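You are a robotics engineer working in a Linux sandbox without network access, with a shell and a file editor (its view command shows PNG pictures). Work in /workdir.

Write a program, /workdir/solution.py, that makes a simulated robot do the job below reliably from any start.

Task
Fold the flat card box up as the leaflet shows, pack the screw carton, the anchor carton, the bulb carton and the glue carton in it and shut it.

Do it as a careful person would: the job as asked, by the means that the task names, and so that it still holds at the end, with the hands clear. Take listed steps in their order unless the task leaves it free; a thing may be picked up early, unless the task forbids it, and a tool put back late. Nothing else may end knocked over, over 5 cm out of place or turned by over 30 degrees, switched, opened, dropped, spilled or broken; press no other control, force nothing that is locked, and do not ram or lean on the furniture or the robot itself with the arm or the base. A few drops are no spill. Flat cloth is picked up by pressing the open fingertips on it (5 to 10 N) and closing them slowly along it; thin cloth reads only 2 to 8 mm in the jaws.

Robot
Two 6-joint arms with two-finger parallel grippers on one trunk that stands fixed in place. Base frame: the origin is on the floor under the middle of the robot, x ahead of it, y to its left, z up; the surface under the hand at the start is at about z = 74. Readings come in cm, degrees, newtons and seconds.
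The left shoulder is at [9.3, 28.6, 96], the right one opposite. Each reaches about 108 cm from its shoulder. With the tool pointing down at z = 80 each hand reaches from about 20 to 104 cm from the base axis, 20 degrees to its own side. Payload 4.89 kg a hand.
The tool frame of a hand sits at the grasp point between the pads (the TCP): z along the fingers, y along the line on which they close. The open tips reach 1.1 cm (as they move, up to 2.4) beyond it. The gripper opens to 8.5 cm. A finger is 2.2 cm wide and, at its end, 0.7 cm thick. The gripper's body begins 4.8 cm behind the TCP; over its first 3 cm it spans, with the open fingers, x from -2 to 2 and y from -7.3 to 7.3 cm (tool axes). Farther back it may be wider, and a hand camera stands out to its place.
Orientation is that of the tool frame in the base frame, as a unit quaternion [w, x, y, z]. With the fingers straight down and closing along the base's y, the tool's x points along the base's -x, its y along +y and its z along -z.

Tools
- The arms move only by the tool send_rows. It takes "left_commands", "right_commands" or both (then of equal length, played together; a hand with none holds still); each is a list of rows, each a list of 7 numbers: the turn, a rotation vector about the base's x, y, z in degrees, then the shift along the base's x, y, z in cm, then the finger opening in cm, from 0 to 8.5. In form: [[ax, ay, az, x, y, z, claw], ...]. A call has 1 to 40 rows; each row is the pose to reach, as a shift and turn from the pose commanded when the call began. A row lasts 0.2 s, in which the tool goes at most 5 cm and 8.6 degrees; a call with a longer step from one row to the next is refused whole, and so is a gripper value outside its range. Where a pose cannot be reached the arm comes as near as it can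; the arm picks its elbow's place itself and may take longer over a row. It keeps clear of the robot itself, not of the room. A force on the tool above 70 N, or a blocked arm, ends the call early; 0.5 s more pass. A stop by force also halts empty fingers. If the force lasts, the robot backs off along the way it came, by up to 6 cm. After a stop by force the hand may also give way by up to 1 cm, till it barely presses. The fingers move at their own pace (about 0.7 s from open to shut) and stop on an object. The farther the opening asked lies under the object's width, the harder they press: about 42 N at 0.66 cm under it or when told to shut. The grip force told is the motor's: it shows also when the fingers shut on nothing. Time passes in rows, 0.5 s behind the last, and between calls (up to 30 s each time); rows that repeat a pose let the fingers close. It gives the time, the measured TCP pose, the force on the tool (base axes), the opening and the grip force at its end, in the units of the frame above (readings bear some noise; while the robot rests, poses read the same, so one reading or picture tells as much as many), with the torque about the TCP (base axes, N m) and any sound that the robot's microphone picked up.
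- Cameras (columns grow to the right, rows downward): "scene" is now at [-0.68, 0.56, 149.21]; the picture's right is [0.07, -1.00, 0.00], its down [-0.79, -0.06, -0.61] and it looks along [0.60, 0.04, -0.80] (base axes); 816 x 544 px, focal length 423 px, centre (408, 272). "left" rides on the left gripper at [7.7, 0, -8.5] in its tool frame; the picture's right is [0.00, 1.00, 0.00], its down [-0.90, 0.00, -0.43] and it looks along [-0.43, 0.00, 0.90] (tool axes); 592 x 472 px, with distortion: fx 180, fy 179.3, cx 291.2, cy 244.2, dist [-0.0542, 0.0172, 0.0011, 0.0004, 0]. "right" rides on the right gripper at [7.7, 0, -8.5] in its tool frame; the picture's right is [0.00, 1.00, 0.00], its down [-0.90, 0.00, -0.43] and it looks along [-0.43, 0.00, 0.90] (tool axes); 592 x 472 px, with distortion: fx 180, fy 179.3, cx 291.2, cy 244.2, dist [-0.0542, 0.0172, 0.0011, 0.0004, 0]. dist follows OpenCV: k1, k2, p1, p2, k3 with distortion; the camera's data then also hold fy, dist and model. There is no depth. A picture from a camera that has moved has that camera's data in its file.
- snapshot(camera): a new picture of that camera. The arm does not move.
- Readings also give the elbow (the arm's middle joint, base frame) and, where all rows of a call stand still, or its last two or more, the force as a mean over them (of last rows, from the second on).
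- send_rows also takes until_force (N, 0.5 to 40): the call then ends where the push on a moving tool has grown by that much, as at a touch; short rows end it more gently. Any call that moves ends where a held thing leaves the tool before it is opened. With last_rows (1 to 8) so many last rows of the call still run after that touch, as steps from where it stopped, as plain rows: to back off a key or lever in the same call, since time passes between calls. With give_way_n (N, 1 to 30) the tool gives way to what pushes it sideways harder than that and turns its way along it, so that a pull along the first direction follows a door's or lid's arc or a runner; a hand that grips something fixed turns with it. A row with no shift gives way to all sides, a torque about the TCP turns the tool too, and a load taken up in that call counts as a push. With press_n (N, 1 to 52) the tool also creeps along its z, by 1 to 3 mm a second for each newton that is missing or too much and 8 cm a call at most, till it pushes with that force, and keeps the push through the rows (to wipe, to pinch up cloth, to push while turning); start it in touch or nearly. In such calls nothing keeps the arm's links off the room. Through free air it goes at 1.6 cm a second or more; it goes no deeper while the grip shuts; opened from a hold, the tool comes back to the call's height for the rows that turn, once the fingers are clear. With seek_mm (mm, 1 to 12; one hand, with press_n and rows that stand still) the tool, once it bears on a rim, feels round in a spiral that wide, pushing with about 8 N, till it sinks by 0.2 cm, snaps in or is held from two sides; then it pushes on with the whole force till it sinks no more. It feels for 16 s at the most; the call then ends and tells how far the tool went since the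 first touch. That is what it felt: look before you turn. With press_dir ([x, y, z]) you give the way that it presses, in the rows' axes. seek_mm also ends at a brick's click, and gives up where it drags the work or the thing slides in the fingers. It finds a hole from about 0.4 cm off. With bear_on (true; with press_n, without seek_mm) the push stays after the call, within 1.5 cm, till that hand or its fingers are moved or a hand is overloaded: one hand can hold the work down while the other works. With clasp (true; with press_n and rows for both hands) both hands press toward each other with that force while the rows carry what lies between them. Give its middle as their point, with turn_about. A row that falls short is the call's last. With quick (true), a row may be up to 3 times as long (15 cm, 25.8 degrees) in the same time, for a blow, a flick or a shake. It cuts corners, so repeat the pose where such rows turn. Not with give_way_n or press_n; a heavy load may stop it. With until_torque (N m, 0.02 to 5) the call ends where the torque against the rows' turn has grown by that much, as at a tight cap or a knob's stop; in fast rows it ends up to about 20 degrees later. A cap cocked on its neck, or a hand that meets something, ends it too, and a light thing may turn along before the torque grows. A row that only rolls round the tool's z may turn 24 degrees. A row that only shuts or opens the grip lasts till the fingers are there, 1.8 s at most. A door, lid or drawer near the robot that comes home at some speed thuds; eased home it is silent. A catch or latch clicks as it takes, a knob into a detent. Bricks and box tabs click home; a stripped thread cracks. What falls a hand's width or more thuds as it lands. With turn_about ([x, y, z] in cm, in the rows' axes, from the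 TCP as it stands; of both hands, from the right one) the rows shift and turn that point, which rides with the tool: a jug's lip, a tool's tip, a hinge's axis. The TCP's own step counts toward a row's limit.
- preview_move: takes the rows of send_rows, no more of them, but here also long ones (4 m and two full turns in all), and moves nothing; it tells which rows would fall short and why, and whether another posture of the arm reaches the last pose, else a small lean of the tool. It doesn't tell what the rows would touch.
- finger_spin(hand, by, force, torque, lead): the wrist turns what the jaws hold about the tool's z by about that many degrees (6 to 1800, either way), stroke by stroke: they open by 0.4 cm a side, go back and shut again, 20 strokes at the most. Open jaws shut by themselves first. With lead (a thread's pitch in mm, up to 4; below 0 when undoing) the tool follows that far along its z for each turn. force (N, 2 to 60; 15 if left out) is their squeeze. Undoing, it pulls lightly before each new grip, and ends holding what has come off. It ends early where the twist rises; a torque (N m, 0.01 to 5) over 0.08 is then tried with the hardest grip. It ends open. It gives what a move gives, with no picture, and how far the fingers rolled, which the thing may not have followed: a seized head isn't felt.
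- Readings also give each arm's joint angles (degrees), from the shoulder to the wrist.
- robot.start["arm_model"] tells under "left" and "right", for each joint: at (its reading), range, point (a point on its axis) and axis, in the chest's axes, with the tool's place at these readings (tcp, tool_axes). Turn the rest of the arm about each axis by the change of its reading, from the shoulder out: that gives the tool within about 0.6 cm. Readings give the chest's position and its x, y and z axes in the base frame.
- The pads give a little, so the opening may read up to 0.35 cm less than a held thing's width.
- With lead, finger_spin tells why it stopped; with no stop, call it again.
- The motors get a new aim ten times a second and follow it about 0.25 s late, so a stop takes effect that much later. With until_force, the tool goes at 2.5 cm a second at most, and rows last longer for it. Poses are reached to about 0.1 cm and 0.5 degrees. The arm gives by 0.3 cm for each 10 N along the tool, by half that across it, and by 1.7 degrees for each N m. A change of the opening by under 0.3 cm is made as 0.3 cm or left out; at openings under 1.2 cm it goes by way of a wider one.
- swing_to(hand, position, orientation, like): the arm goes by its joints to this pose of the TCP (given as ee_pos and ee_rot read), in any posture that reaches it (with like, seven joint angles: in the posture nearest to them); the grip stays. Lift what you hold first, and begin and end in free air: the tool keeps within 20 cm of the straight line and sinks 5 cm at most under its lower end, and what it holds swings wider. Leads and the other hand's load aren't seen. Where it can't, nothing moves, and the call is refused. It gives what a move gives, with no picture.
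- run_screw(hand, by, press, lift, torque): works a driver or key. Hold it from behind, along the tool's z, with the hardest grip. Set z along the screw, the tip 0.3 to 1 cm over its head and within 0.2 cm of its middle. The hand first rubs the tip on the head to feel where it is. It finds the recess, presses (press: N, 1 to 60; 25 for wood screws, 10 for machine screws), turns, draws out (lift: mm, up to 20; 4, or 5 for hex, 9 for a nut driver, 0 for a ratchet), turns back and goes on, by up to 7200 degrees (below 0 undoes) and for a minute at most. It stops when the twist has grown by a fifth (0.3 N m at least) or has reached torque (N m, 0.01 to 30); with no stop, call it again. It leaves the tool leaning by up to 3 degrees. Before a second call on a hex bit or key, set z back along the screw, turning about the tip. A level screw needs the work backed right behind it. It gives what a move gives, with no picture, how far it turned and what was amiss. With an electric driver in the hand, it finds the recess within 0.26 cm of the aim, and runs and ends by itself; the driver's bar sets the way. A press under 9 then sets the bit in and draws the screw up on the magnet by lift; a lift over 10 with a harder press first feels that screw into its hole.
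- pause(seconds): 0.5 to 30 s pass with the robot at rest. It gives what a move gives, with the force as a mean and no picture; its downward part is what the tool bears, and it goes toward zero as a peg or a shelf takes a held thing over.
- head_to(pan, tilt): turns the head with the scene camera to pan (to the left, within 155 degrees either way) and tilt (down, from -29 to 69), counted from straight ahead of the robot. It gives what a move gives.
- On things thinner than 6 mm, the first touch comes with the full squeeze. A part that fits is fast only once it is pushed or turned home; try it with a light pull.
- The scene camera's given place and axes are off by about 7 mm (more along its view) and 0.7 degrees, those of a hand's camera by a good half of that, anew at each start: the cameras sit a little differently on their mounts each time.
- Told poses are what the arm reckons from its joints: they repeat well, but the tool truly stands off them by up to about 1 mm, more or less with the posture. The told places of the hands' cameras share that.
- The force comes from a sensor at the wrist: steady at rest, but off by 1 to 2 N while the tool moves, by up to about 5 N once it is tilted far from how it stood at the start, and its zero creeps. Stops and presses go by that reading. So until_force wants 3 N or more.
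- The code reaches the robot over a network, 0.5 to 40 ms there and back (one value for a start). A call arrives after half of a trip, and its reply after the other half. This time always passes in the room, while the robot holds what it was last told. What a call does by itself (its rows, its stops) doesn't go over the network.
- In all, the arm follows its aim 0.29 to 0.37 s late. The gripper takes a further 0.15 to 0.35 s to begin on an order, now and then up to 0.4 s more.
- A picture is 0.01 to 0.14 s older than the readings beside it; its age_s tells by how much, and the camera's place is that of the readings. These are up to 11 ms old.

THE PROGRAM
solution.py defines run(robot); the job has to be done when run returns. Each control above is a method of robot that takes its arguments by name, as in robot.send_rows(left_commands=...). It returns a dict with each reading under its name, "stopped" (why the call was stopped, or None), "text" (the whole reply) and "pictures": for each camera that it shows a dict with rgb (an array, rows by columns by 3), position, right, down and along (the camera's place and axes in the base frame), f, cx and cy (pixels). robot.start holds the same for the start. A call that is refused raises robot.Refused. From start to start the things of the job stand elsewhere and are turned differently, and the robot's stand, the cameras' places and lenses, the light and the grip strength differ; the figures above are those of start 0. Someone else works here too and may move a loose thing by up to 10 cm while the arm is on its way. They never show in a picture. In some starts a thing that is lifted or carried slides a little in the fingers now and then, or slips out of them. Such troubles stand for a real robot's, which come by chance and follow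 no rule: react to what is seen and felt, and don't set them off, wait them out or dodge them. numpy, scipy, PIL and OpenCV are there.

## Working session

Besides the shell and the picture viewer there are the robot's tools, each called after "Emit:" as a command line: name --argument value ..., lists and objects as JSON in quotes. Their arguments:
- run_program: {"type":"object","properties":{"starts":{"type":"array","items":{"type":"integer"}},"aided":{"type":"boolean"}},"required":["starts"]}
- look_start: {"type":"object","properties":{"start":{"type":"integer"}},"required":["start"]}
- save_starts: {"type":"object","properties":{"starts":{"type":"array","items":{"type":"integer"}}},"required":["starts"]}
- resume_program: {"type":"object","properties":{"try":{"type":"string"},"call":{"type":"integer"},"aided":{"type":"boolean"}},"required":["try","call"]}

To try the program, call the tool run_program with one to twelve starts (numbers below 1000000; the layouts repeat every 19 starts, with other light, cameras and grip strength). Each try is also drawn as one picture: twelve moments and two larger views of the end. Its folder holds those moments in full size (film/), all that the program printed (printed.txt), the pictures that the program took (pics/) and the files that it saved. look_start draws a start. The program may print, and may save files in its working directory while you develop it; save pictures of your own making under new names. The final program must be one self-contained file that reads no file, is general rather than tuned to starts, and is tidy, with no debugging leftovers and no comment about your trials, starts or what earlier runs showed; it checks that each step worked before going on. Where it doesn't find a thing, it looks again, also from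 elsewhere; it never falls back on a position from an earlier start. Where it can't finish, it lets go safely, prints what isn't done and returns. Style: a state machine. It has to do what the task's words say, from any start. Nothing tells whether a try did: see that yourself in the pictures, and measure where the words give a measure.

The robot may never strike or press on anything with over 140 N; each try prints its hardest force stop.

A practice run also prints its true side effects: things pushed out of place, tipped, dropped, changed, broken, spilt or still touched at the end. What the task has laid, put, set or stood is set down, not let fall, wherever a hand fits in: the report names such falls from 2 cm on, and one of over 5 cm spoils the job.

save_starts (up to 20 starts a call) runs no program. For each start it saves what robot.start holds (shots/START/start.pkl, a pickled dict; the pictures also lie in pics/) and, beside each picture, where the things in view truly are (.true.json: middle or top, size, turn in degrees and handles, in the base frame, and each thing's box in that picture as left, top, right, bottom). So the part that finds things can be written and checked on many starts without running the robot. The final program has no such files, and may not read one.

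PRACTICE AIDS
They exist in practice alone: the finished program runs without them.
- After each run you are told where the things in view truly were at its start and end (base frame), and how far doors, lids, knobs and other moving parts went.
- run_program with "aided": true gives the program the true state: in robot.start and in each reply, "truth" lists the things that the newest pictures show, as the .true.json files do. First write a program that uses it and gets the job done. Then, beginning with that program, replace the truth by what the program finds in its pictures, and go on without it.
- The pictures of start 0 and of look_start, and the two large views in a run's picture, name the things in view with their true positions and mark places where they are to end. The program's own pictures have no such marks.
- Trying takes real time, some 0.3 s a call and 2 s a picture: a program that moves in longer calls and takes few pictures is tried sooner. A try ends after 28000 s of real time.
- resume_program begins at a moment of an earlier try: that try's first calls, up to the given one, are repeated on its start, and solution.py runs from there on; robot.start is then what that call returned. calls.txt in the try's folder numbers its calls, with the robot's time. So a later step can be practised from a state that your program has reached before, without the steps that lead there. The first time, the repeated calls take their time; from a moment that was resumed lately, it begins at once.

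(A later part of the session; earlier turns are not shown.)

View /workdir/dev/m.png

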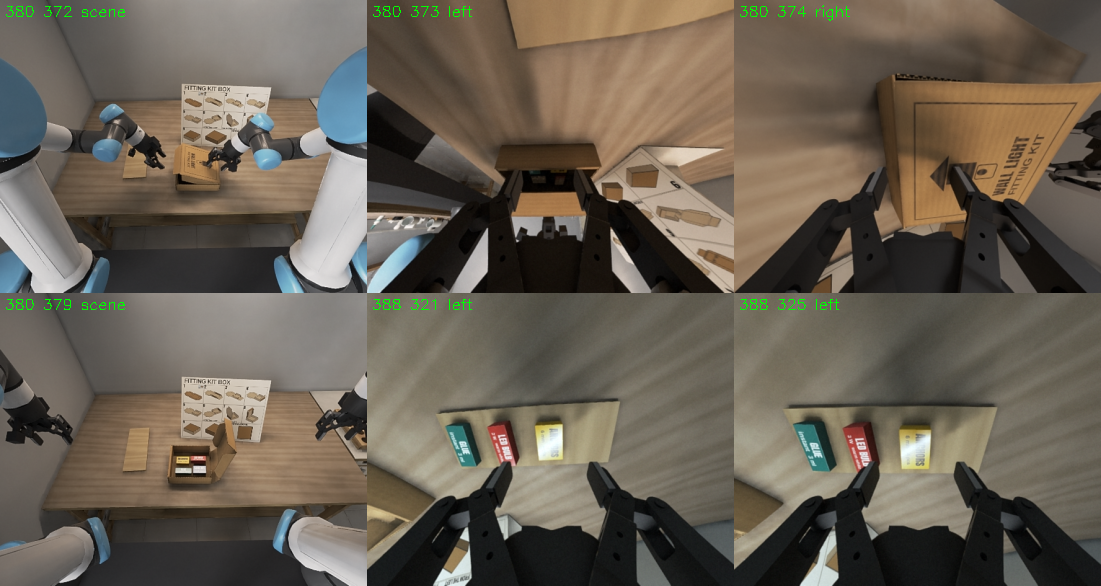

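```bash
cd /workdir/dev && wc -l src/*.py && cat src/f_job.py
```

```text
  122 src/a_model.py
  184 src/b_vision.py
  198 src/c_table.py
   92 src/d_arms.py
  568 src/e_skills.py
  277 src/f_job.py
  100 src/z_debug.py
 1541 total
# ---------------------------------------------------------------- the job

# The states in their order: what each brings about, and how often it may act before the job is given up.
STATES = {
    'find_blank': ('finding the blank', 4),
    'make_room': ('sliding the blank to where there is room', 12),
    'fold_sides': ('folding the sides up', 8),
    'fold_ears': ('folding the ears in', 7),
    'raise_front': ('raising the front wall', 5),
    'roll_front': ('rolling the front wall over and locking it', 8),
    'raise_back': ('raising the back wall', 8),
    'fold_lid_panels': ("folding the lid's wings and flap", 16),
    'pack': ('packing the four cartons', 28),
    'shut': ('shutting the lid', 5),
}
SETBACKS = 20

# The lid's panels: the least fold that lets each enter the tray, the room it needs, and how it is overfolded.
LID_PANELS = {
    ('wing', FAR): (86, FAR_WING, (-26, -Y, 166, 5)),
    'flap': (52, FAR_WING, (0, -X, 120, 4)),
    ('wing', NEAR): (86, NEAR_WING, (-26, -Y, 166, 5)),
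}
ROLLED = dict.fromkeys([*SIDES, *EARS, 'front wall', 'wall top', 'inner wall'], 90)
UNROLLED = {'front wall': 51, 'wall top': 45, 'inner wall': 15}
SHUT = {'back wall': 90, 'lid': 90, 'flap': 90}
SPRUNG_OPEN = {'back wall': 52, 'lid': 49, 'flap': 60}


class Job(Packer):
    """The states. Each names the next if its step is seen to be done; else it acts, looks, and names itself."""

    def __init__(self, robot):
        super().__init__(robot)
        self.visits = Counter()
        self.locked = False

    def find_blank(self):
        self.park(*HANDS)
        self.belief = Belief()
        if self.visits['find_blank'] > 1:
            self.robot.head_to(pan=(-20, 15, -5)[self.visits['find_blank'] % 3], tilt=55)
        views = [self.view('scene')]
        self.belief['place'] = GRID.mean((0, 1))
        self.belief['place'], score = TopView(views[0], self.belief).find_box(self.belief['place'], 70)
        if score < 0.35:
            raise Trouble('the blank is not to be seen')
        for hand, spots in (('right', ((-24, 17, -X), (6, 14, -X), (-6, 19, -Y), (-24, 11, -Y))),
                            ('left', ((8, 13, -X), (-8, 20, -X), (-6, 19, Y), (8, 10, Y)))):
            for v, height, camera in spots:
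                self.go(hand, self.pose((1, v, height), hanging(camera), 8.5), dwell=0.4)
                views.append(self.view(hand))
            self.park(hand)
        self.belief.fit(views[1:], {'place': (2, 2, 3)}, (24, 16, 8))
        self.belief.fit(views[:1], {'scene': 2 * MOUNT_DOUBT}, (18, 10))
        agreeing, _ = self.belief.fit(views, {'place': (1, 1, 2), 'scene': MOUNT_DOUBT, 'left': MOUNT_DOUBT,
                                              'right': MOUNT_DOUBT}, (14, 8, 4, 3))
        self.note('agree', agreeing)
        if agreeing < 900:
            raise Trouble('the cameras do not agree on where the blank lies')
        self.belief.update({('hue', view.camera): self.belief.card_hue(view) for view in views})
        self.white = self.belief.white(views[-1])
        self.room = Room(TopView(views[0], self.belief))
        return 'make_room'

    def blank_has_room(self, slack):
        return self.room.will_do(FLAT_BLANK, self.belief['place'], self.room.best_place(FLAT_BLANK, HANDY), slack)

    def make_room(self):
        if self.belief['front wall'] > 15 or self.blank_has_room(0.6):
            return 'fold_sides'
        self.stand_back(left=14, right=-14)
        self.slide_blank(self.room.best_place(FLAT_BLANK, HANDY))
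        self.stand_back(left=6, right=-16)
        self.look()
        return 'make_room'

    def fold_sides(self):
        low = [name for name in SIDES if self.belief[name] < 86]
        if not low:
            return 'fold_ears'
        if not self.blank_has_room(1.5):
            return 'make_room'
        self.stand_back(left=6, right=-16)
        self.hold('left', (-2 * low[0][1], 6, CARD))
        self.overfold(low[0], -3, -Y, 168, 5)
        self.let_go('left')
        self.stand_back(left=6, right=-16)
        self.look(*SIDES, *EARS)
        return 'fold_sides'

    def fold_ears(self):
        loose = [name for name in EARS if self.belief[name] < 72]
        if not loose or self.belief['front wall'] > 30:
            return 'raise_front'
        if not self.blank_has_room(1.5):
            return 'make_room'
        hand, holder, end = ('left', 'right', 1) if loose[0][0] == 'front ear' else ('right', 'left', -1)
        self.stand_back(left=13, right=-13)
        self.hold(holder, (0, -4 * end, CARD))
        for name, s in loose:
            if name == loose[0][0]:
                self.sweep_ear(hand, s, end, 154, 4)
                self.belief[name, s] = 89
        self.let_go(holder)
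        self.stand_back(left=13, right=-13)
        self.look(*SIDES, *EARS)
        return 'fold_ears'

    def raise_front(self):
        if self.belief['front wall'] > 30:
            return 'roll_front'
        if not self.blank_has_room(1.5):
            return 'make_room'
        self.stand_back(left=18, right=-13)
        self.hold('right', (0, -5, CARD))
        self.crease_front()
        self.belief.update(UNROLLED)
        self.let_go('right')
        self.stand_back(left=18, right=-13)
        self.look('front wall', 'inner wall')
        return 'raise_front'

    def roll_front(self):
        if self.locked:
            return 'raise_back'
        self.hold('right', (0, -5, CARD))
        if self.belief['front wall'] < 66:
            self.roll_over()
        else:
            self.come_down('left', self.pose((ROLL_AT, 9.3, 0.8), hanging(-X), 4))
        self.seat_tabs()
        self.stand_back(left=16, right=-16)
        self.look('front wall', guesses=(ROLLED, UNROLLED))
        self.locked = self.arms.clicks > 0 and self.belief['front wall'] >= 66
        if self.locked:
            self.belief.update(ROLLED)
        return 'roll_front'

    def set_tray_down(self):
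        if self.belief['lying on'] == 'lid':
            self.stand_back(24, right=-40)
            self.release_lid()
            self.look_at_lid()

    def give_tray_room(self, needs):
        """Slides the tray to where these needs are met. Tells whether it had to."""
        goal = self.room.best_place(needs, self.belief['place'])
        if self.room.will_do(needs, self.belief['place'], goal, 1.2):
            return False
        self.note('goal', goal, self.room.margins(needs, [goal, self.belief['place']]).min(0))
        self.set_tray_down()
        self.slide_tray(needs, goal)
        self.look_at_lid()
        return True

    def raise_back(self):
        if self.belief['back wall'] > 11:
            return 'fold_lid_panels'
        if not self.give_tray_room(FAR_WING):
            self.stand_back(right=-30)
            self.hold('left', (0, 5, CARD))
            self.swing_lid(*((70, 0.7) if self.belief['flap'] > 52 else (100, 0.25)))
            self.let_go('left')
            self.look_at_lid()
        return 'raise_back'

    def fold_lid_panels(self):
        flat = [name for name, (least, _, _) in LID_PANELS.items() if self.belief[name] < least]
        if not flat or self.stowed:
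            self.set_tray_down()
            return 'pack' if self.belief['back wall'] > 11 else 'raise_back'
        _, needs, way = LID_PANELS[flat[0]]
        if not self.give_tray_room(needs):
            if self.belief['lying on'] == 'floor':
                self.press_lid()
                self.look_at_lid()
            self.overfold(flat[0], *way)
            self.look_at_lid(flat[0])
        return 'fold_lid_panels'

    def pack(self):
        missing = [name for name in SLOTS if name not in self.stowed]
        if not missing:
            return 'shut'
        name = missing[0]
        carton = self.locate(name)
        if name in self.put and self.accept(name, carton):
            return 'pack'
        carton = self.close_in(name, carton)
        place = self.roomy_place(name, carton.size, carton.place, 0, 2.5)
        if place is not None and apart(place, carton.place) < 0.1 and carton.size[2] < HEADROOM:
            self.move_carton(name, carton)
        elif not self.accept(name, carton):
            self.nudge_carton(name, carton)
        return 'pack'

    def shut(self):
        swing = self.belief['back wall'] + self.belief['lid']
        if swing > 171:
            return 'done'
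        if swing < 135:
            self.bring_lid_over()
            self.look()
        else:
            self.go('right', self.over('right', self.straddling(135), 22))
            self.stand_back(left=20)
        self.go('right', [self.straddling(swing) for swing in (144, 154, 164)], step=0.5, dwell=0.4)
        self.belief.update({'back wall': 89, 'lid': 70})
        self.look()
        self.go('right', self.straddling(164))
        self.tuck_flap()
        flush = self.pose((0, 8.5, 5.3), hanging(Y), 6)
        self.go('left', self.over('left', flush)[:2])
        self.go('left', flush, step=0.3, until_force=12)
        self.peek('flush')
        self.go('right', self.arms.shifted('right', self.box_turn().apply(5 * Z - 3 * Y)), step=1)
        self.let_go('left')
        self.stand_back(20, left=22, right=-26)
        self.look('back wall', 'lid', guesses=(SHUT, SPRUNG_OPEN))
        return 'shut'

    def recover(self):
        """Lets go, finds the box and its folds anew, and names the state to go on from."""
        self.back_off()
        if not self.room:
            return 'find_blank'
        guesses = ({}, SHUT, SPRUNG_OPEN) if self.belief['lid'] > 20 else ({},)
        view = self.view('scene')
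        finds = [TopView(view, Belief({**self.belief, **guess})).find_box(self.belief['place'], 40) for guess in guesses]
        place, score = max(finds, key=lambda find: find[1])
        if score < 0.35:
            raise Trouble('the box is not to be seen')
        self.belief['place'] = place
        if self.locked:
            self.stand_back(26, left=18, right=-36)
            self.look('back wall', 'lid', *LID_PANELS, guesses=guesses)
            return 'raise_back'
        self.stand_back(14, left=13, right=-13)
        self.look(*SIDES, *EARS, 'front wall')
        return 'make_room'

    def back_off(self):
        wider = 1.5 if self.locked else 8.5
        self.arms.move({hand: self.arms.shifted(hand, opening=min(self.arms.measured(hand).opening + wider, 8.5))
                        for hand in HANDS}, dwell=0.6)
        self.let_go(*HANDS)
        self.let_go(*HANDS)
        self.belief['lying on'] = 'floor'
        self.park(*HANDS)

    def note(self, *a):
        pass

    def peek(self, *a):
        pass


def run(robot):
    job, state, step = Job(robot), 'find_blank', 'find_blank'
    while state != 'done':
        step = state if state in STATES else step
        job.visits[state] += 1
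        if job.visits['recover'] > SETBACKS or job.visits[step] > STATES[step][1] + job.visits['recover']:
            print('Not done:', ', '.join(STATES[name][0] for name in list(STATES)[list(STATES).index(step):]))
            break
        try:
            state = getattr(job, state)()
        except (Trouble, robot.Refused) as trouble:
            print(f'Setback in {STATES[step][0]}: {trouble}')
            state = 'recover'
    else:
        print('The box is folded, packed and shut.')
    try:
        job.back_off()
    except (Trouble, robot.Refused) as trouble:
        print('The hands could not be taken clear:', trouble)
```

```bash
cd /workdir/dev && cat src/d_arms.py && cat src/a_model.py
```

```text
# ---------------------------------------------------------------- moving

HANDS = ('left', 'right')
ROWS_A_SECOND = 5
Pose = namedtuple('Pose', 'tcp turn opening')


def finger_reach(opening):
    """How far the fingertips stand beyond the TCP: they swing on links as they open."""
    return np.sqrt(5.75 ** 2 - (opening / 2 - 0.57) ** 2) - 3.35


def hanging(camera, toward=Y, lean=0):
    """Fingers down, the hand's camera on the given side, the wrist leaning toward a direction."""
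    return about(np.cross(Z, toward), lean) * Rotation.from_matrix(np.c_[camera, np.cross(-Z, camera), -Z])


def between(a, b, share):
    swing = Rotation.from_rotvec((b.turn * a.turn.inv()).as_rotvec() * share)
    return Pose(a.tcp + (b.tcp - a.tcp) * share, swing * a.turn, a.opening + (b.opening - a.opening) * share)


class Arms:
    """Takes the hands through base-frame poses and keeps the latest readings."""

    def __init__(self, robot):
        self.robot, self.reply = robot, robot.start
        self.aim = {hand: self.measured(hand) for hand in HANDS}
        self.clicks = 0

    def measured(self, hand):
        turn = Rotation.from_quat(np.roll(self.reply[hand + '_ee_rot'], -1))
        return Pose(np.array(self.reply[hand + '_ee_pos'], float), turn, min(self.reply[hand + '_width'], 8.5))

    def force(self, hand):
        return np.array(self.reply[hand + '_ft_force'], float)

    def settle(self, hand):
        """Takes the measured pose as the commanded one, as the robot does after a stop or a press."""
        self.aim[hand] = self.measured(hand)._replace(opening=self.aim[hand].opening)

    def shifted(self, hand, shift=0, opening=None):
        aim = self.aim[hand]
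        return Pose(aim.tcp + shift, aim.turn, aim.opening if opening is None else opening)

    def rows(self, hand, path, step):
        rows = [self.aim[hand]]
        for goal in path if isinstance(path, list) else [path]:
            last = rows[-1]
            count = 1 + int(max(np.linalg.norm(goal.tcp - last.tcp) / step,
                                np.degrees((goal.turn * last.turn.inv()).magnitude()) / 7.5,
                                abs(goal.opening - last.opening) / min(2.4, 2 * step)))
            rows += [between(last, goal, (k + 1) / count) for k in range(count)]
        return rows[1:]

    def move(self, paths, step=3.0, dwell=0.0, carrying=False, **options):
        """Runs each hand's path, step cm a row, and dwells at its end. Tells whether a touch ended it."""
        rows = {hand: self.rows(hand, path, step) for hand, path in paths.items()}
        total = max(map(len, rows.values())) + round(dwell * ROWS_A_SECOND)
        rows = {hand: poses + poses[-1:] * (total - len(poses)) for hand, poses in rows.items()}
        done = 0
        while done < total:
            part = {hand: poses[done:done + 40] for hand, poses in rows.items()}
            self.reply = self.robot.send_rows(**options, **{
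                hand + '_commands': [self.command(hand, pose) for pose in poses] for hand, poses in part.items()})
            self.clicks += self.reply['text'].count('click')
            stop = self.reply['stopped'] or ('out of reach' if 'out of reach' in self.reply['text'] else None)
            lost = stop and 'held thing left' in stop
            if lost and not carrying:
                row = int(stop.split('row ')[1].split()[0]) - 1 if 'row ' in stop else 39
                for hand, poses in part.items():
                    self.aim[hand] = poses[:row + 1][-1]
                    self.settle(hand)
                rest = {hand: poses[min(done + row, total - 1):] for hand, poses in rows.items()}
                return self.move(rest, 3.5, **options)
            for hand, poses in part.items():
                self.aim[hand] = poses[-1]
                if stop or 'press_n' in options:
                    self.settle(hand)
            if self.reply['stopped'] and not lost and 'until_force' in options:
                return True
            if stop:
                raise Trouble(f'a move ended early: {stop}')
            done += 40
        return False

    def command(self, hand, pose):
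        aim = self.aim[hand]
        turn = (pose.turn * aim.turn.inv()).as_rotvec(degrees=True)
        return [float(value) for value in (*turn, *(pose.tcp - aim.tcp), np.clip(pose.opening, 0, 8.5))]


"""Folds the flat card box up, packs the four cartons in it and shuts it.

Lengths are in cm, angles in degrees, forces in newtons. The box frame has its origin on the table
under the middle of the box's floor: u points away from the robot, v from the lid to the front wall.
"""
from collections import Counter, namedtuple

import cv2
import numpy as np
from scipy import ndimage, optimize, signal
from scipy.spatial.transform import Rotation

X, Y, Z = np.eye(3)
TABLE = 74.0
NEAR, FAR = -1, 1


class Trouble(Exception):
    """A step did not work out."""


def sin(angle):
    return np.sin(np.radians(angle))


def cos(angle):
    return np.cos(np.radians(angle))


def about(axis, angle):
    return Rotation.from_rotvec(np.multiply(axis, angle), degrees=True)


def ramp(value, start, end):
    """0 at start, 1 at end, and level beyond them."""
    return np.clip((value - start) / (end - start), 0, 1)


def placed(points, place, height=TABLE):
    """Points of a thing that stands at place (x, y, yaw), in the base frame."""
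    c, s = cos(place[2]), sin(place[2])
    return np.asarray(points, float) @ [[c, s, 0], [-s, c, 0], [0, 0, 1]] + [place[0], place[1], height]


def seen_from(place, points):
    """How far base-frame points lie ahead of a place and to its left."""
    return placed(points - placed((0, 0, 0), place), (0, 0, -place[2]))[..., :2]


def along(corners, spacing):
    """Evenly spread points on a line through corners (u, v), and the line's direction at each."""
    points, ways = [], []
    corners = np.c_[corners, np.zeros(len(corners))]
    for a, b in zip(corners, corners[1:]):
        length = np.linalg.norm(b - a)
        count = int(np.ceil(length / spacing))
        points += [a + (b - a) * (k + 0.5) / count for k in range(count)]
        ways += [(b - a) / length] * count
    return np.array(points), np.array(ways)


# ---------------------------------------------------------------- the box and the goods

CARD = 0.3
Panel = namedtuple('Panel', 'parent crease out length outline')


def mirrored(*half):
    return [*half, *[(-u, v) for u, v in half[::-1]]]


def rectangle(half_width, back, front):
    """Points round a rectangle that reaches from -half_width to half_width in u, and from back to front in v."""
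    return along(mirrored((half_width, back), (half_width, front)) + [(half_width, back)], 0.5)[0]


def blank_panels():
    """The flat blank: each panel's parent, a point of its crease, its way out from there, its outline."""
    panels = {
        'floor': Panel(None, (0, 0), Y, 0, mirrored((9.15, 9.65), (9.15, -9.65))),
        'front wall': Panel('floor', (0, 9.65), Y, 5.1, mirrored((9.3, 14.75), (9.3, 9.65))),
        'wall top': Panel('front wall', (0, 14.75), Y, 0.65, mirrored((8.95, 15.4), (8.95, 14.75))),
        'inner wall': Panel('wall top', (0, 15.4), Y, 4.95, mirrored(
            (3.4, 20.35), (3.5, 20.65), (6.6, 20.65), (6.7, 20.35), (8.65, 20.35), (8.95, 15.4))),
        'back wall': Panel('floor', (0, -9.65), -Y, 5.12, mirrored((9.3, -9.65), (9.3, -14.77))),
        'lid': Panel('back wall', (0, -14.77), -Y, 18.3, mirrored((8.75, -14.77), (8.75, -33.06))),
        'flap': Panel('lid', (0, -33.06), -Y, 4.25, mirrored((8.2, -33.06), (7.0, -37.3))),
    }
    for s in (NEAR, FAR):
        panels['side', s] = Panel('floor', (9.15 * s, 0), X * s, 5.15, [
            (u * s, v) for u, v in ((9.15, 9.35), (14.3, 9.35), (14.3, -9.35), (9.15, -9.35))])
        for name, end in (('front ear', 1), ('back ear', -1)):
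            panels[name, s] = Panel(('side', s), (0, 9.35 * end), Y * end, 5.9, [
                (u * s, v * end) for u, v in ((9.4, 9.35), (14.05, 9.35), (14.05, 13.3), (13, 15.25), (9.4, 15.25))])
        panels['wing', s] = Panel('lid', (8.7 * s, 0), X * s, 4.3, [
            (u * s, v) for u, v in ((8.7, -15.3), (9.6, -15.45), (10.5, -16.1), (11.3, -17.1), (12.1, -18.4),
                                    (13.0, -20.1), (13.0, -30.75), (8.7, -32.4))])
    return panels


PANELS = blank_panels()
SIDES = [('side', NEAR), ('side', FAR)]
EARS = [(name, s) for name in ('front ear', 'back ear') for s in (NEAR, FAR)]
EDGES = {name: along(panel.outline + panel.outline[:1], 0.7) for name, panel in PANELS.items()}
CARTONS = {'screw': (6.0, 4.0, 2.0), 'anchor': (6.0, 4.0, 2.0), 'bulb': (7.0, 2.6, 2.6), 'glue': (7.5, 2.8, 1.8)}
BOARD = (11.0, 29.0, 0.9)


def folded(folds):
    """For each panel the matrix and shift that take it from the flat blank to where these folds put it."""
    frames = {None: (np.eye(3), np.zeros(3))}
    for name, panel in PANELS.items():
        matrix, shift = frames[panel.parent]
        if folds[name]:
            pivot = np.array([*panel.crease, CARD / 2])
            turned = matrix @ about(np.cross(panel.out, Z), folds[name]).as_matrix()
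            matrix, shift = turned, shift + (matrix - turned) @ pivot
        frames[name] = matrix, shift
    level, origin = frames[folds['lying on']]
    return {name: (level.T @ matrix, level.T @ (shift - origin)) for name, (matrix, shift) in frames.items()}
```

```bash
cd /workdir/dev && cat src/e_skills.py
```

```text
# ---------------------------------------------------------------- working on the box

OWN_SIDE = {'left': Y, 'right': -Y}
PARKED = {'left': (40, 42, 106), 'right': (40, -45, 106)}
MOUNT_DOUBT = np.array([0.4, 0.4, 0.4, 0.5, 0.5, 0.5])
WALL_TOP = (0, 9.3, 5.7)
ROLL_AT = -5            # the u at which the front wall is rolled, leaving room for the other hand
FINGER_WIDTH = 2.2
FINGER_GIVE = 0.35      # cm that a finger yields when it pushes on an edge
ARM_STIFFNESS = 19      # N a cm, sideways
EDGE_PUSH = 15.5        # N on a panel's edge, for friction to lift it
SLIP = np.array([1.12, 1.12, 1.3])      # how much farther the fingertips go than the card under them
SPRUNG_BACK = 0.55      # the share of a fold that stays


def arc(centre, out, radius, angle):
    """The point that has swung up by an angle from lying a radius out from the centre."""
    return np.asarray(centre, float) + radius * (out * cos(angle) + Z * sin(angle))


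def crease_of(name, v=0):
    return np.array([*PANELS[name].crease, CARD / 2]) + v * Y


def on_top(distance, swing, wall=90):
    """The point on the lid's outer face this far from its crease; swing is the lid's and the back wall's fold."""
    return arc(arc(arc(crease_of('back wall'), -Y, 5.15, wall), -Y, distance, swing), -Y, CARD / 2, swing - 90)


class Skills:
    """Looking at the box, holding it, sliding it and folding its panels; points are in the box frame."""

    def __init__(self, robot):
        self.robot, self.arms, self.belief = robot, Arms(robot), Belief()
        self.room = None

    # poses and readings

    def box_turn(self):
        return about(Z, self.belief['place'][2])

    def pose(self, point, turn, opening=0.0, offset=(0, 0)):
        """The pose that has the middle of the fingertips, or a spot offset from it, at a point."""
        turn = self.box_turn() * turn
        return Pose(placed(point, self.belief['place']) - turn.apply([*offset, finger_reach(opening)]), turn, opening)

    def pad(self, point, turn, opening, side):
        """The pose that has the tip of one pad, the one on the given side, at a point."""
        return self.pose(point, turn, opening, (0, np.sign(turn.apply(Y) @ side) * opening / 2))

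    def flanks(self, point, turn, opening, side):
        """The pose that has both fingertips' narrow edges on the given side at a point."""
        return self.pose(point, turn, opening, (np.sign(turn.apply(X) @ side) * FINGER_WIDTH / 2, 0))

    def lag(self, hand, pose):
        """How far the hand stands off a pose."""
        return self.box_turn().inv().apply(self.arms.measured(hand).tcp - pose.tcp)

    def force(self, hand):
        return self.box_turn().inv().apply(self.arms.force(hand))

    def over(self, hand, pose, height=9):
        """A path up, across and down to a pose."""
        def raised(p):
            return p._replace(tcp=np.maximum(p.tcp, (-np.inf, -np.inf, TABLE + height + finger_reach(0))))

        return [raised(self.arms.aim[hand]), raised(pose), pose]

    def go(self, hand, path, **options):
        return self.arms.move({hand: path}, **options)

    def come_down(self, hand, pose, height=9, **options):
        """Goes to a pose from above, and feels whether anything is in the way."""
        self.go(hand, self.over(hand, pose, height)[:2], dwell=0.2, **options)
        if self.go(hand, pose, step=0.5, until_force=8, **options) and self.lag(hand, pose)[2] > 0.3:
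            raise Trouble(f'the {hand} hand met something on its way down')

    # looking

    def view(self, camera):
        return View(camera, self.robot.snapshot(camera=camera)['pictures'][camera])

    def park(self, *hands):
        self.arms.move({hand: self.over(hand, Pose(np.array(PARKED[hand], float), hanging(-X), 8.5), 26)
                        for hand in hands}, dwell=0.4)

    def stand_back(self, height=12, **where):
        """The hands go up over the box's middle line, to the v given, and look at it from their own ends."""
        self.arms.move({hand: self.over(hand, self.pose((0, v, height), hanging(*[OWN_SIDE[hand]] * 2, 12), 8), height)
                        for hand, v in where.items()}, dwell=0.4)

    def look(self, *unsure, guesses=({},)):
        """Finds the box's place anew, and the folds of the panels named, starting from each guess at them."""
        cameras = ('scene', 'right') if self.belief['lying on'] == 'lid' else ('scene', *HANDS)
        views = [self.view(camera) for camera in cameras]
        for anywhere in (False, True):
            beliefs = [Belief({**self.belief, **guess}) for guess in guesses]
            for belief in beliefs:
                if anywhere:
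                    belief['place'] = TopView(views[0], belief).find_box(belief['place'], 40)[0]
                belief.update_from(views, unsure)
            best = min(beliefs, key=lambda belief: belief.mismatch(views))
            if best.mismatch(views) < 0.14:
                self.belief = best
                return
        raise Trouble('the box does not look as it should')

    def look_at_lid(self, *unsure):
        """Looks at the box with its lid out; a hand that holds the lid flat goes on holding it."""
        if self.belief['lying on'] == 'lid':
            self.stand_back(right=-36)
        else:
            self.stand_back(24, right=-40)
            self.stand_back(left=6)
        self.look('back wall', *unsure)

    # holding

    def holding(self, hand, point, lean=20):
        side = OWN_SIDE[hand]
        return self.flanks(np.add(point, 0.15 * Z), hanging(side, side, lean), 6, side)

    def hold(self, hand, point, lean=20, force=40):
        """Presses the box down at a point, and goes on pressing."""
        self.come_down(hand, self.holding(hand, point, lean), point[2] + 6)
        self.bear(hand, force)

    def bear(self, hand, force, dwell=1, shift=0):
        self.go(hand, self.arms.shifted(hand, shift), step=0.2, dwell=dwell, press_n=force, press_dir=[0, 0, -1],
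                bear_on=True)

    def brace(self, hand, way):
        """Has the holding hand lean against a push that is to come from that way."""
        excess = self.force(hand) * (1, 1, 0) + 7 * way
        self.bear(hand, 40, 0.2, self.box_turn().apply(excess / ARM_STIFFNESS))

    def let_go(self, *hands):
        self.arms.move({hand: self.arms.shifted(hand, 3 * Z) for hand in hands}, step=1, dwell=0.2)
        for hand in hands:
            self.arms.settle(hand)

    def slide(self, hands, needs, change, **options):
        """The hands that have the box move with it, so that its place changes by so much."""
        start = self.belief['place']

        def riding(pose, place):
            turn = about(Z, place[2] - start[2])
            return Pose(placed((0, 0, 0), place) + turn.apply(pose.tcp - placed((0, 0, 0), start)),
                        turn * pose.turn, pose.opening)

        way = self.room.way(needs, start, start + change)
        self.arms.move({hand: [riding(self.arms.aim[hand], place) for place in way] for hand in hands},
                       dwell=0.4, **options)

    def slide_blank(self, goal):
        """Slides the blank toward a goal under both hands' fingertips."""
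        self.arms.move({hand: self.over(hand, self.flanks(12.5 * side + 0.45 * Z, hanging(side, side, 8), 0, side))
                        for hand, side in OWN_SIDE.items()}, dwell=0.2)
        press = {'press_n': 8, 'press_dir': [0, 0, -1]}
        self.arms.move({hand: self.arms.shifted(hand) for hand in HANDS}, dwell=1, **press)
        change = goal - self.belief['place']
        change /= max(1, abs(change[2]) / 20, np.linalg.norm(change[:2]) / 11)
        self.slide(HANDS, FLAT_BLANK, change * SLIP, **press)
        self.belief['place'] = self.belief['place'] + change
        self.let_go(*HANDS)

    def slide_tray(self, needs, goal):
        """Slides the box to a goal by its rolled front wall."""
        self.come_down('left', self.pose((0, 9.33, 2.5), hanging(-X), 4))
        self.go('left', self.pose((0, 9.33, 2.5), hanging(-X), 1.4), dwell=0.4)
        self.go('left', self.arms.shifted('left', opening=0), dwell=0.8)
        self.slide(['left'], needs, goal - self.belief['place'])
        self.belief['place'] = goal
        self.go('left', self.arms.shifted('left', opening=4), dwell=0.6)

    # folding

    def lift_edge(self, hand, name, crease, turn, opening, length):
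        """Raises a flat panel to 60 degrees: a finger pushes on its edge toward the crease and swings up.

        The fingertip alone takes it only a little way; from there a second go has the edge on the pad."""
        out = PANELS[name].out

        def at(depth, height, swing=0):
            return self.pad(arc((*crease[:2], height), out, length, swing) - depth * out, turn, opening, out)

        self.go(hand, self.over(hand, at(-0.8, 6.5))[:2], dwell=0.4)
        idle = self.force(hand)
        self.come_down(hand, at(-0.8, 0.6), 6.5)
        height = 0.0
        if self.go(hand, at(-0.8, -0.6), step=0.12, until_force=4):
            height = self.lag(hand, at(-0.8, 0))[2] - 0.06
        if height > 0.22:
            raise Trouble('something lies beside the panel')
        depth, push = 0.2, 4
        while push < EDGE_PUSH - 1.5 and depth < 1.5:
            depth += min(0.5, (EDGE_PUSH - push) / ARM_STIFFNESS)
            self.go(hand, at(depth, height), step=0.2, dwell=0.4)
            force = self.force(hand) - idle
            push = force @ out - 0.7 * max(force[2], 0)     # less the finger's drag on the table
        if push < 7:
            return      # an edge that is off the table already rides up the pad by itself
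        slid = max(0, -self.lag(hand, at(0, height)) @ out - FINGER_GIVE)
        self.belief['place'] = self.belief['place'] - self.box_turn().apply(slid * out)
        depth -= slid
        self.go(hand, [at(depth, height, t) for t in range(2, 36, 2)], dwell=1.2)
        self.go(hand, [at(-0.4, height, 22), at(-0.4, height + 0.1)], step=0.5, dwell=0.2)
        self.go(hand, [at(depth * ramp(t, 55, 20), height + 0.1 - 1.2 * ramp(t, 25, 60), t) for t in range(0, 61, 4)],
                step=0.4)
        self.note('lift', height, depth, push, slid, self.force(hand) - idle)
        if (self.force(hand) - idle) @ out < 2:
            raise Trouble('the panel slipped off the finger')

    def pushing(self, name, v, camera, angle):
        """The pose that has a pad behind a panel when the panel is folded by this angle."""
        out = PANELS[name].out
        edge = arc(crease_of(name, v), out, PANELS[name].length, angle)
        tip = arc(arc(edge, out, -1.2, max(angle, 90)), out, CARD / 2, angle - 90)
        return self.pad(tip, hanging(camera, out, 9), 7.5, out)

    def push_up(self, name, v, camera, angle, dwell=0):
        """The right hand gets a pad behind a panel and folds it up by an angle, while the left one holds."""
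        panel = PANELS[name]
        flat = self.belief[name] < 40
        start = 60 if flat else self.belief[name] - 25
        path = [self.pushing(name, v, camera, t) for t in np.linspace(start, angle, 2 + int(angle - start) // 7)]
        if flat:
            self.brace('left', panel.out)
            self.lift_edge('right', name, crease_of(name, v), hanging(camera, panel.out, 9), 7.5, panel.length)
        else:
            self.come_down('right', path[0]._replace(tcp=path[0].tcp + self.box_turn().apply(0.5 * (panel.out + Z))))
        self.go('right', path, dwell=dwell)

    def overfold(self, name, v, camera, angle, dwell):
        """Folds a panel far enough past its place for it to stand there when it has sprung back."""
        self.push_up(name, v, camera, angle, dwell)
        self.note('over', self.force('right'))
        self.go('right', [self.pushing(name, v, camera, t) for t in np.linspace(angle, 0.42 * angle, 8)])
        self.go('right', self.arms.shifted('right', 4 * Z))
        self.belief.set_fold(name, SPRUNG_BACK * angle)

    def sweep_ear(self, hand, s, end, angle, dwell):
        """One finger sweeps the ear round from outside while the other backs the side wall."""
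        turn = hanging(OWN_SIDE[hand])
        path = [self.pose((s * u, end * v, 2.6), turn) for u, v in ((13.6, 10.3), (12.6, 12), (11, 13.4))]
        for t in np.linspace(0, angle, 12):
            inner = 9.15 - 3.6 * sin(t) + CARD / 2 * cos(t)
            outer = np.interp(t, (0, 20, 100, 125), (9.3, 10.3, 10.3, 9.3))
            v = 9.3 + 3.6 * cos(t) + CARD / 2 * sin(t) + FINGER_WIDTH / 2
            path.append(self.pose((s * (inner + outer) / 2, end * v, 2.6), turn, outer - inner))
        self.come_down(hand, path[0], 7)
        self.go(hand, path[1:], dwell=dwell)
        self.go(hand, path[:-9:-1])
        self.go(hand, self.arms.shifted(hand, 5 * Z))

    def crease_front(self):
        """Stands the front wall up against the ears and starts the creases at its top."""
        def at(point, lean=20):
            return self.pad(point, hanging(-X, Y, lean), 4.5, Y)

        self.brace('right', Y)
        self.lift_edge('left', 'inner wall', crease_of('wall top'), hanging(-X, Y, 12), 4.5, 5.6)
        self.go('left', [at((0, 16.3, 3.8), 12), at((0, 15.7, 3.1))], step=0.5, dwell=0.2)
        path = ([at(arc(crease_of('front wall'), Y, 6.7, t)) for t in np.linspace(28, 118, 18)]
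                + [at(arc((0, 9.65, 5.25), Y, 3.3 + 0.9 * k, 168 + 47 * k), 20 - 20 * k) for k in np.linspace(0, 0.6, 6)])
        self.go('left', path, dwell=3)
        self.go('left', path[:10:-1] + [at((0, 16, 8))])

    def squeezing(self, opening, lean=0):
        """The left hand's pose with its fingers down both faces of the rolled front wall."""
        return self.pad((ROLL_AT, 9.8 if opening else 9.3, 0.8), hanging(-X, Y, lean), opening, Y)

    def roll_over(self):
        """Rolls the front wall over the ears, and ends with the left hand round it."""
        def at(point, opening, lean):
            return self.pad(point + ROLL_AT * X, hanging(-X, Y, lean), opening, -Y)

        def inside(gap):
            """The inner finger on the inner wall, which is this angle off the front wall; the outer one backs that."""
            k, lean = ramp(gap, 20, 110), 35 * ramp(gap, 30, 108)
            radius = 3.7 - 0.4 * k + 0.75 * ramp(gap, 55, 30)
            point = arc(arc((0, 8.95 + 0.26 * k, 5.25 + 0.54 * k), -Y, radius, gap - 90), -Y, CARD / 2, gap)
            return at(point, (9.8 - point[1]) / cos(lean), lean)

        self.go('left', self.over('left', at((0, 16, 7), 4.7, 35), 12))
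        self.go('left', [at((0, v, z), 4.7, 35) for v, z in ((13.9, 6.3), (11, 6.9), (8.5, 6.7), (6.1, 6.7))],
                step=0.8, dwell=0.4)
        self.peek('up', ['left'])
        self.go('left', [inside(gap) for gap in np.linspace(104, 20, 28)], dwell=0.6)
        self.go('left', self.squeezing(3.5), dwell=0.6)

    def seat_tabs(self):
        """The left hand keeps the rolled wall shut while the right one presses its top till the tabs click home."""
        for opening, lean in ((2, 0), (1.3, 0), (0, 0), (0, 10), (0, 0)):
            self.go('left', self.squeezing(opening, lean), dwell=1)
        self.peek('shut', ['left'])
        if not 0.6 < self.arms.measured('left').opening < 1.6:
            raise Trouble('the fingers have not got the rolled wall')
        self.let_go('right')
        self.come_down('right', self.flanks((6.5, 8.6, 5.7), hanging(-Y, -Y, 30), 0, -Y), 8)
        for force in (45, 52, 52):
            self.bear('right', force)
            self.go('left', self.squeezing(1.3), dwell=1.4)     # lets the inner wall slide down
            self.peek('seat', ['right'])
            if self.arms.clicks:
                break
            self.go('left', self.squeezing(0), dwell=1)
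        self.let_go('right')
        self.go('left', self.arms.shifted('left', self.box_turn().apply(Y), 8.5), step=0.5, dwell=0.6)
        self.go('left', self.arms.shifted('left', 10 * Z), step=1.5)

    def swing_lid(self, angle, flap_share):
        """Takes the lid by its flap and swings it up with the back wall; the flap turns along by that share."""
        def carried(t, opening=0):
            flap = 75 + flap_share * t
            tip = arc(arc(crease_of('back wall'), -Y, 23.4 - 0.15 * ramp(t, 20, 100), t), -Y, 2.4, flap)
            return self.pad(arc(tip, -Y, CARD / 2, flap - 90), hanging(-X, -Y, 90 - flap), opening, -Y)

        start = self.belief['back wall']
        if start < 3:
            self.push_up('flap', 0, -X, 80)
            self.go('right', carried(start, 7), step=0.4)
        else:
            self.come_down('right', between(carried(start, 7), carried(start)._replace(opening=7), 0.8), 12)
        self.go('right', carried(start), step=0.4, dwell=0.8)
        self.note('pinched', self.arms.measured('right').opening)
        if self.arms.measured('right').opening < 0.1:
            raise Trouble('the fingers missed the flap')
        self.go('right', [carried(t) for t in np.linspace(start, angle, 21)], dwell=3)
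        rest = 0.35 * angle
        self.go('right', [carried(t) for t in np.linspace(angle, rest, 12)] + [carried(rest, 4)], dwell=0.6)
        self.go('right', self.arms.shifted('right', 5 * Z))
        self.belief.update({'back wall': rest, 'flap': max(self.belief['flap'], 22)})

    def on_lid(self, angle):
        return self.holding('left', arc((0, -9.65, CARD), -Y, 7.85, angle))

    def press_lid(self):
        """The left hand holds the lid flat on the table, with the tray tipped up behind it."""
        above = self.belief['back wall'] + 12
        self.come_down('left', self.on_lid(above))
        self.go('left', [self.on_lid(t) for t in np.linspace(above, 0, 15)])
        self.bear('left', 40)
        self.belief.update({'lying on': 'lid', 'lid': 0})

    def release_lid(self):
        self.go('left', [self.on_lid(t) for t in np.linspace(0, 55, 20)])
        self.arms.settle('left')
        self.belief['lying on'] = 'floor'

    # shutting

    def straddling(self, swing):
        """The right hand's pose with one pad on the upright back wall and the other on the lid."""
        point = on_top(6, swing)
        _, v, z = point - (0, -9.85, 3.8)
        return self.pad(point, hanging(-X, -Y, np.degrees(np.arctan2(z, v))), np.hypot(v, z), Y)

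    def bring_lid_over(self):
        """The right hand gets under the lid, pushes it up and over the tray, and keeps it there."""
        def behind(point):
            return self.pad(point, hanging(-X, -Y, 40), np.clip((point[2] - 1.5) / sin(40), 0, 7.3), Y)

        bent = max(self.belief['lid'], 0)
        points = [on_top(np.interp(swing, (90, 105, 120, 135), (16.4, 12, 9, 7)), swing, min(swing - bent, 90))
                  for swing in np.linspace(min(self.belief['back wall'] + bent - 7, 135), 135, 16)]
        self.hold('left', WALL_TOP, 30, 25)
        self.go('right', self.over('right', behind(points[0] - 5 * Y), 26))
        self.go('right', [behind(point) for point in points])
        self.go('right', self.straddling(144), step=0.5, dwell=2)
        self.go('left', [self.arms.shifted('left', self.box_turn().apply(shift)) for shift in ((0, 1, 1.5), (0, 8, 3))],
                step=1, dwell=0.6)
        self.arms.settle('left')
        self.belief.update({'back wall': 89, 'lid': 48})

    def tuck_flap(self):
        """The left hand turns the flap down inside the front wall and guides it while the lid sinks."""
        def tucking(point):
            return self.flanks(point, hanging(Y, Y, 30), 6, -Y)

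        crease = on_top(18.3, 160)
        path = [tucking(arc(crease, Y, 3.4, -slope)) for slope in np.linspace(-25, 87, 10)]
        self.go('left', [tucking(crease + (0, 8, 2.5)), path[0]], step=1.5)
        self.go('left', path, step=0.4, dwell=0.4)
        self.peek('tuck')
        for swing, point in ((170, (0, 8.1, 7.3)), (176, (0, 8.3, 6.7))):
            self.arms.move({'right': self.straddling(swing), 'left': tucking(point)}, step=0.2, dwell=0.4)
            self.peek(swing)
        self.go('left', tucking((0, 12, 9.5)), step=1)
        self.go('right', self.straddling(180), step=0.2, dwell=0.6)
        self.peek('shut')


# ---------------------------------------------------------------- packing

SLOTS = {'screw': (-2.7, -4.2), 'anchor': (2.7, 3.8), 'bulb': (3.3, -3.7), 'glue': (-3.3, 3.3)}
STOWAGE = np.array([(-7.7, -9.3), (7.7, 7.6)])      # the part of the floor that the wings and the flap leave free
WALL_ZONE = np.r_[rectangle(7.4, -8.4, 7.5), rectangle(10.9, -11.4, 11.4)]      # too near a wall for the gripper
VIEWPOINTS = ((0, 0, 9), (-7, 0, 11), (0, 8, 11), (-7, 8, 14), (0, -6, 16), (-12, 0, 18))
HEADROOM = 4.5
OVER_WALLS = 7.5
CLEAR_OUTLINE = 0.3     # cm by which a carton's outline may miss its picture


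def outline(carton):
    return placed(rectangle(carton.size[0] / 2, -carton.size[1] / 2, carton.size[1] / 2), carton.place)


def apart(place, other):
    return np.linalg.norm((place - other)[:2])


class Packer(Skills):
    """The left hand finds the cartons, takes them and sets them down in the box."""

    def __init__(self, robot):
        super().__init__(robot)
        self.white = None       # in the left hand's camera
        self.lying = {}         # how each loose carton lay when it was last seen or let go
        self.put = set()        # the cartons that the hand has set down in the box
        self.stowed = {}        # the outlines, in the box frame, of those that were then seen to lie well

    def in_box(self, place):
        return covers((18.3, 19.3), self.belief['place'], placed((0, 0, 0), place))

    def ground(self, place):
        if self.in_box(place):
            return TABLE + CARD
        return TABLE + BOARD[2] * covers(BOARD, self.room.board, placed((0, 0, 0), place))

    def accept(self, name, carton):
        """Counts a carton as packed if the lid can shut over it as it lies. Tells whether it can."""
        points = seen_from(self.belief['place'], outline(carton))
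        if ((points > STOWAGE[0]) & (points < STOWAGE[1])).all() and carton.size[2] < HEADROOM:
            self.stowed[name] = np.c_[points, np.zeros(len(points))]
            del self.lying[name]
        return name in self.stowed

    def roomy_place(self, name, size, liked, around, beside):
        """The nearest place on the liked one's ground with so much room around a carton, and for fingers beside it."""
        taken = ([placed(points, self.belief['place']) for points in (WALL_ZONE, *self.stowed.values())]
                 + [outline(carton) for other, carton in self.lying.items() if other != name])
        shifts = np.mgrid[-9:9.1:0.25, -9:9.1:0.25, 0:1].reshape(3, -1).T
        ahead, aside = abs(shifts[:, None, :2] - seen_from(liked, np.vstack(taken))).T
        free = ((ahead > size[0] / 2 + around) | (aside > size[1] / 2 + np.where(ahead < 2, beside, around))).all(0)
        places = (np.r_[placed(shift, liked)[:2], liked[2]] for shift in sorted(shifts[free], key=np.linalg.norm))
        return next((place for place in places if self.ground(place) == self.ground(liked)), None)

    @staticmethod
    def across(place, height, opening):
        """The pose with the fingertips at this height, across the width of a carton at a place."""
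        camera = about(Z, place[2]).apply(X)
        turn = hanging(camera * np.sign(camera @ (Y - X / 2)))
        return Pose(placed((0, 0, finger_reach(opening)), place, height), turn, opening)

    def see(self, name, place, height, opening=8):
        """Looks for a carton from over a place; from near by, it also notes how the other loose ones lie."""
        self.go('left', self.over('left', self.across(place, TABLE + height, opening), OVER_WALLS), dwell=0.4)
        view = self.view('left')
        seen = {other: find_carton(view, self.belief['left'], self.white, other, self.ground)
                for other in SLOTS if other == name or height < 10 and other not in self.stowed}
        self.lying.update({other: carton for other, carton in seen.items()
                           if carton and carton.miss < 0.2 and apart(carton.place, place) < 10})
        self.note(name, seen[name])
        return seen[name]

    def sightings(self, name):
        """Rough places of a carton: where it last lay, then what shows from high over the table."""
        if name in self.lying:
            yield self.lying.pop(name).place
        for x, y, _ in (self.room.board, self.belief['place'], (40, 25, 0), (65, 25, 0)):
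            carton = self.see(name, (x, y, 0), 20)
            if carton:
                yield carton.place

    def locate(self, name):
        """Looks at a carton from near by, and from other sides if its outline is not clear."""
        for place in self.sightings(name):
            for x, y, height in VIEWPOINTS:
                carton = self.see(name, place + (x, y, 0), height)
                if carton and carton.miss < CLEAR_OUTLINE and apart(carton.place, place) < 12:
                    self.lying[name] = carton
                    return carton
        raise Trouble(f'the {name} carton is not to be seen')

    def close_in(self, name, carton):
        """Takes a last look at a carton from just above it, and follows it if it lies elsewhere."""
        for _ in range(3):
            aimed, seen = carton, self.see(name, carton.place, max(6.5, carton.size[2] + 2.5))
            if seen and seen.miss < CLEAR_OUTLINE:
                carton = seen
            if apart(carton.place, aimed.place) < 1.5:
                break
        return carton

    def gripping(self, width):
        return self.arms.reply['left_grip_force'] > 1.5 and abs(self.arms.measured('left').opening - width) < 0.5

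    def set_down(self, pose, leeway):
        """Lowers the carton in the hand till it bears, at most leeway over this pose, and lets go of it."""
        self.go('left', self.over('left', pose, OVER_WALLS)[:2], step=2, dwell=0.4, carrying=True)
        for height, step in ((1.2, 0.5), (-0.6, 0.15)):
            if self.go('left', pose._replace(tcp=pose.tcp + height * Z), step=step, until_force=4, carrying=True):
                break
        self.note('down', self.lag('left', pose), self.arms.reply['left_width'], self.arms.reply['left_grip_force'], self.force('left'))
        if self.lag('left', pose)[2] > leeway:
            raise Trouble('the carton met something on its way down')
        self.go('left', self.arms.shifted('left', opening=pose.opening + 1.1), dwell=0.8)

    def move_carton(self, name, carton):
        """Takes a carton and sets it down in its slot, or where it lay if that goes wrong."""
        width, box = carton.size[1], self.belief['place']
        place = self.roomy_place(name, carton.size, np.r_[placed((*SLOTS[name], 0), box)[:2], box[2] + 90], 0.3, 2)
        if place is None:
            raise Trouble(f'there is no room left for the {name} carton')
        slot = (*seen_from(box, placed((0, 0, 0), place)), CARD + 0.35)
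        taken = self.across(carton.place, carton.foot + 0.35, width - 0.3)

        def goal():
            return self.pose(slot, hanging(Y), taken.opening)

        self.come_down('left', self.across(carton.place, carton.foot + 0.35, width + 2.2), 6)
        self.go('left', taken, step=0.3, dwell=0.8)
        self.note('grip', self.arms.reply['left_width'], self.arms.reply['left_grip_force'])
        if not self.gripping(width):
            raise Trouble(f'the fingers missed the {name} carton')
        self.put.discard(name)
        del self.lying[name]
        try:
            self.go('left', self.over('left', goal(), OVER_WALLS)[:2], step=2, dwell=0.4, carrying=True)
            self.look()
            self.set_down(goal(), 1.2)
        except Trouble:
            if self.gripping(width):
                self.set_down(taken, 4)
            raise
        self.put.add(name)
        self.lying[name] = carton._replace(place=np.r_[goal().tcp[:2], self.belief['place'][2] + 90])

    def round_near_side(self, opening):
        """The pose in which the right hand keeps the box from going along with a carton."""
        return self.pose((-9.15, -5.5, 3.5), hanging(-Y, -Y, 30), opening)

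    def nudge_carton(self, name, carton):
        """Draws a carton, under the fingertips, to where the fingers get beside it; one on end tips onto its face."""
        place, inside = self.roomy_place(name, carton.size, carton.place, 0.5, 3), self.in_box(carton.place)
        if carton.size[2] > HEADROOM:
            side = np.sign(seen_from(carton.place, placed((0, 0 if inside else 22, 0), self.belief['place']))[1])
            place = np.r_[placed(4 * side * Y, carton.place)[:2], carton.place[2]]
        if place is None:
            raise Trouble(f'there is no room to take the {name} carton')
        if inside:
            self.stand_back(left=6)
            self.stand_back(24, right=-16)
            self.come_down('right', self.round_near_side(3), 12)
            self.go('right', self.round_near_side(0), step=0.3, dwell=0.8)
        self.come_down('left', self.across(carton.place, carton.foot + carton.size[2] + 0.3, 0), OVER_WALLS)
        self.go('left', self.arms.shifted('left'), dwell=1.6, press_n=4)
        self.note('nudge', place - carton.place, self.force('left'), self.force('right'))
        self.go('left', self.arms.shifted('left', (place - carton.place) * (1, 1, 0)), step=0.3, dwell=0.4, press_n=4)
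        self.note('nudged', self.force('left'), self.force('right'))
        self.lying[name] = carton._replace(place=place)
        if inside:
            self.let_go('left')
            self.go('right', self.round_near_side(3), dwell=0.6)
            self.look_at_lid()
```

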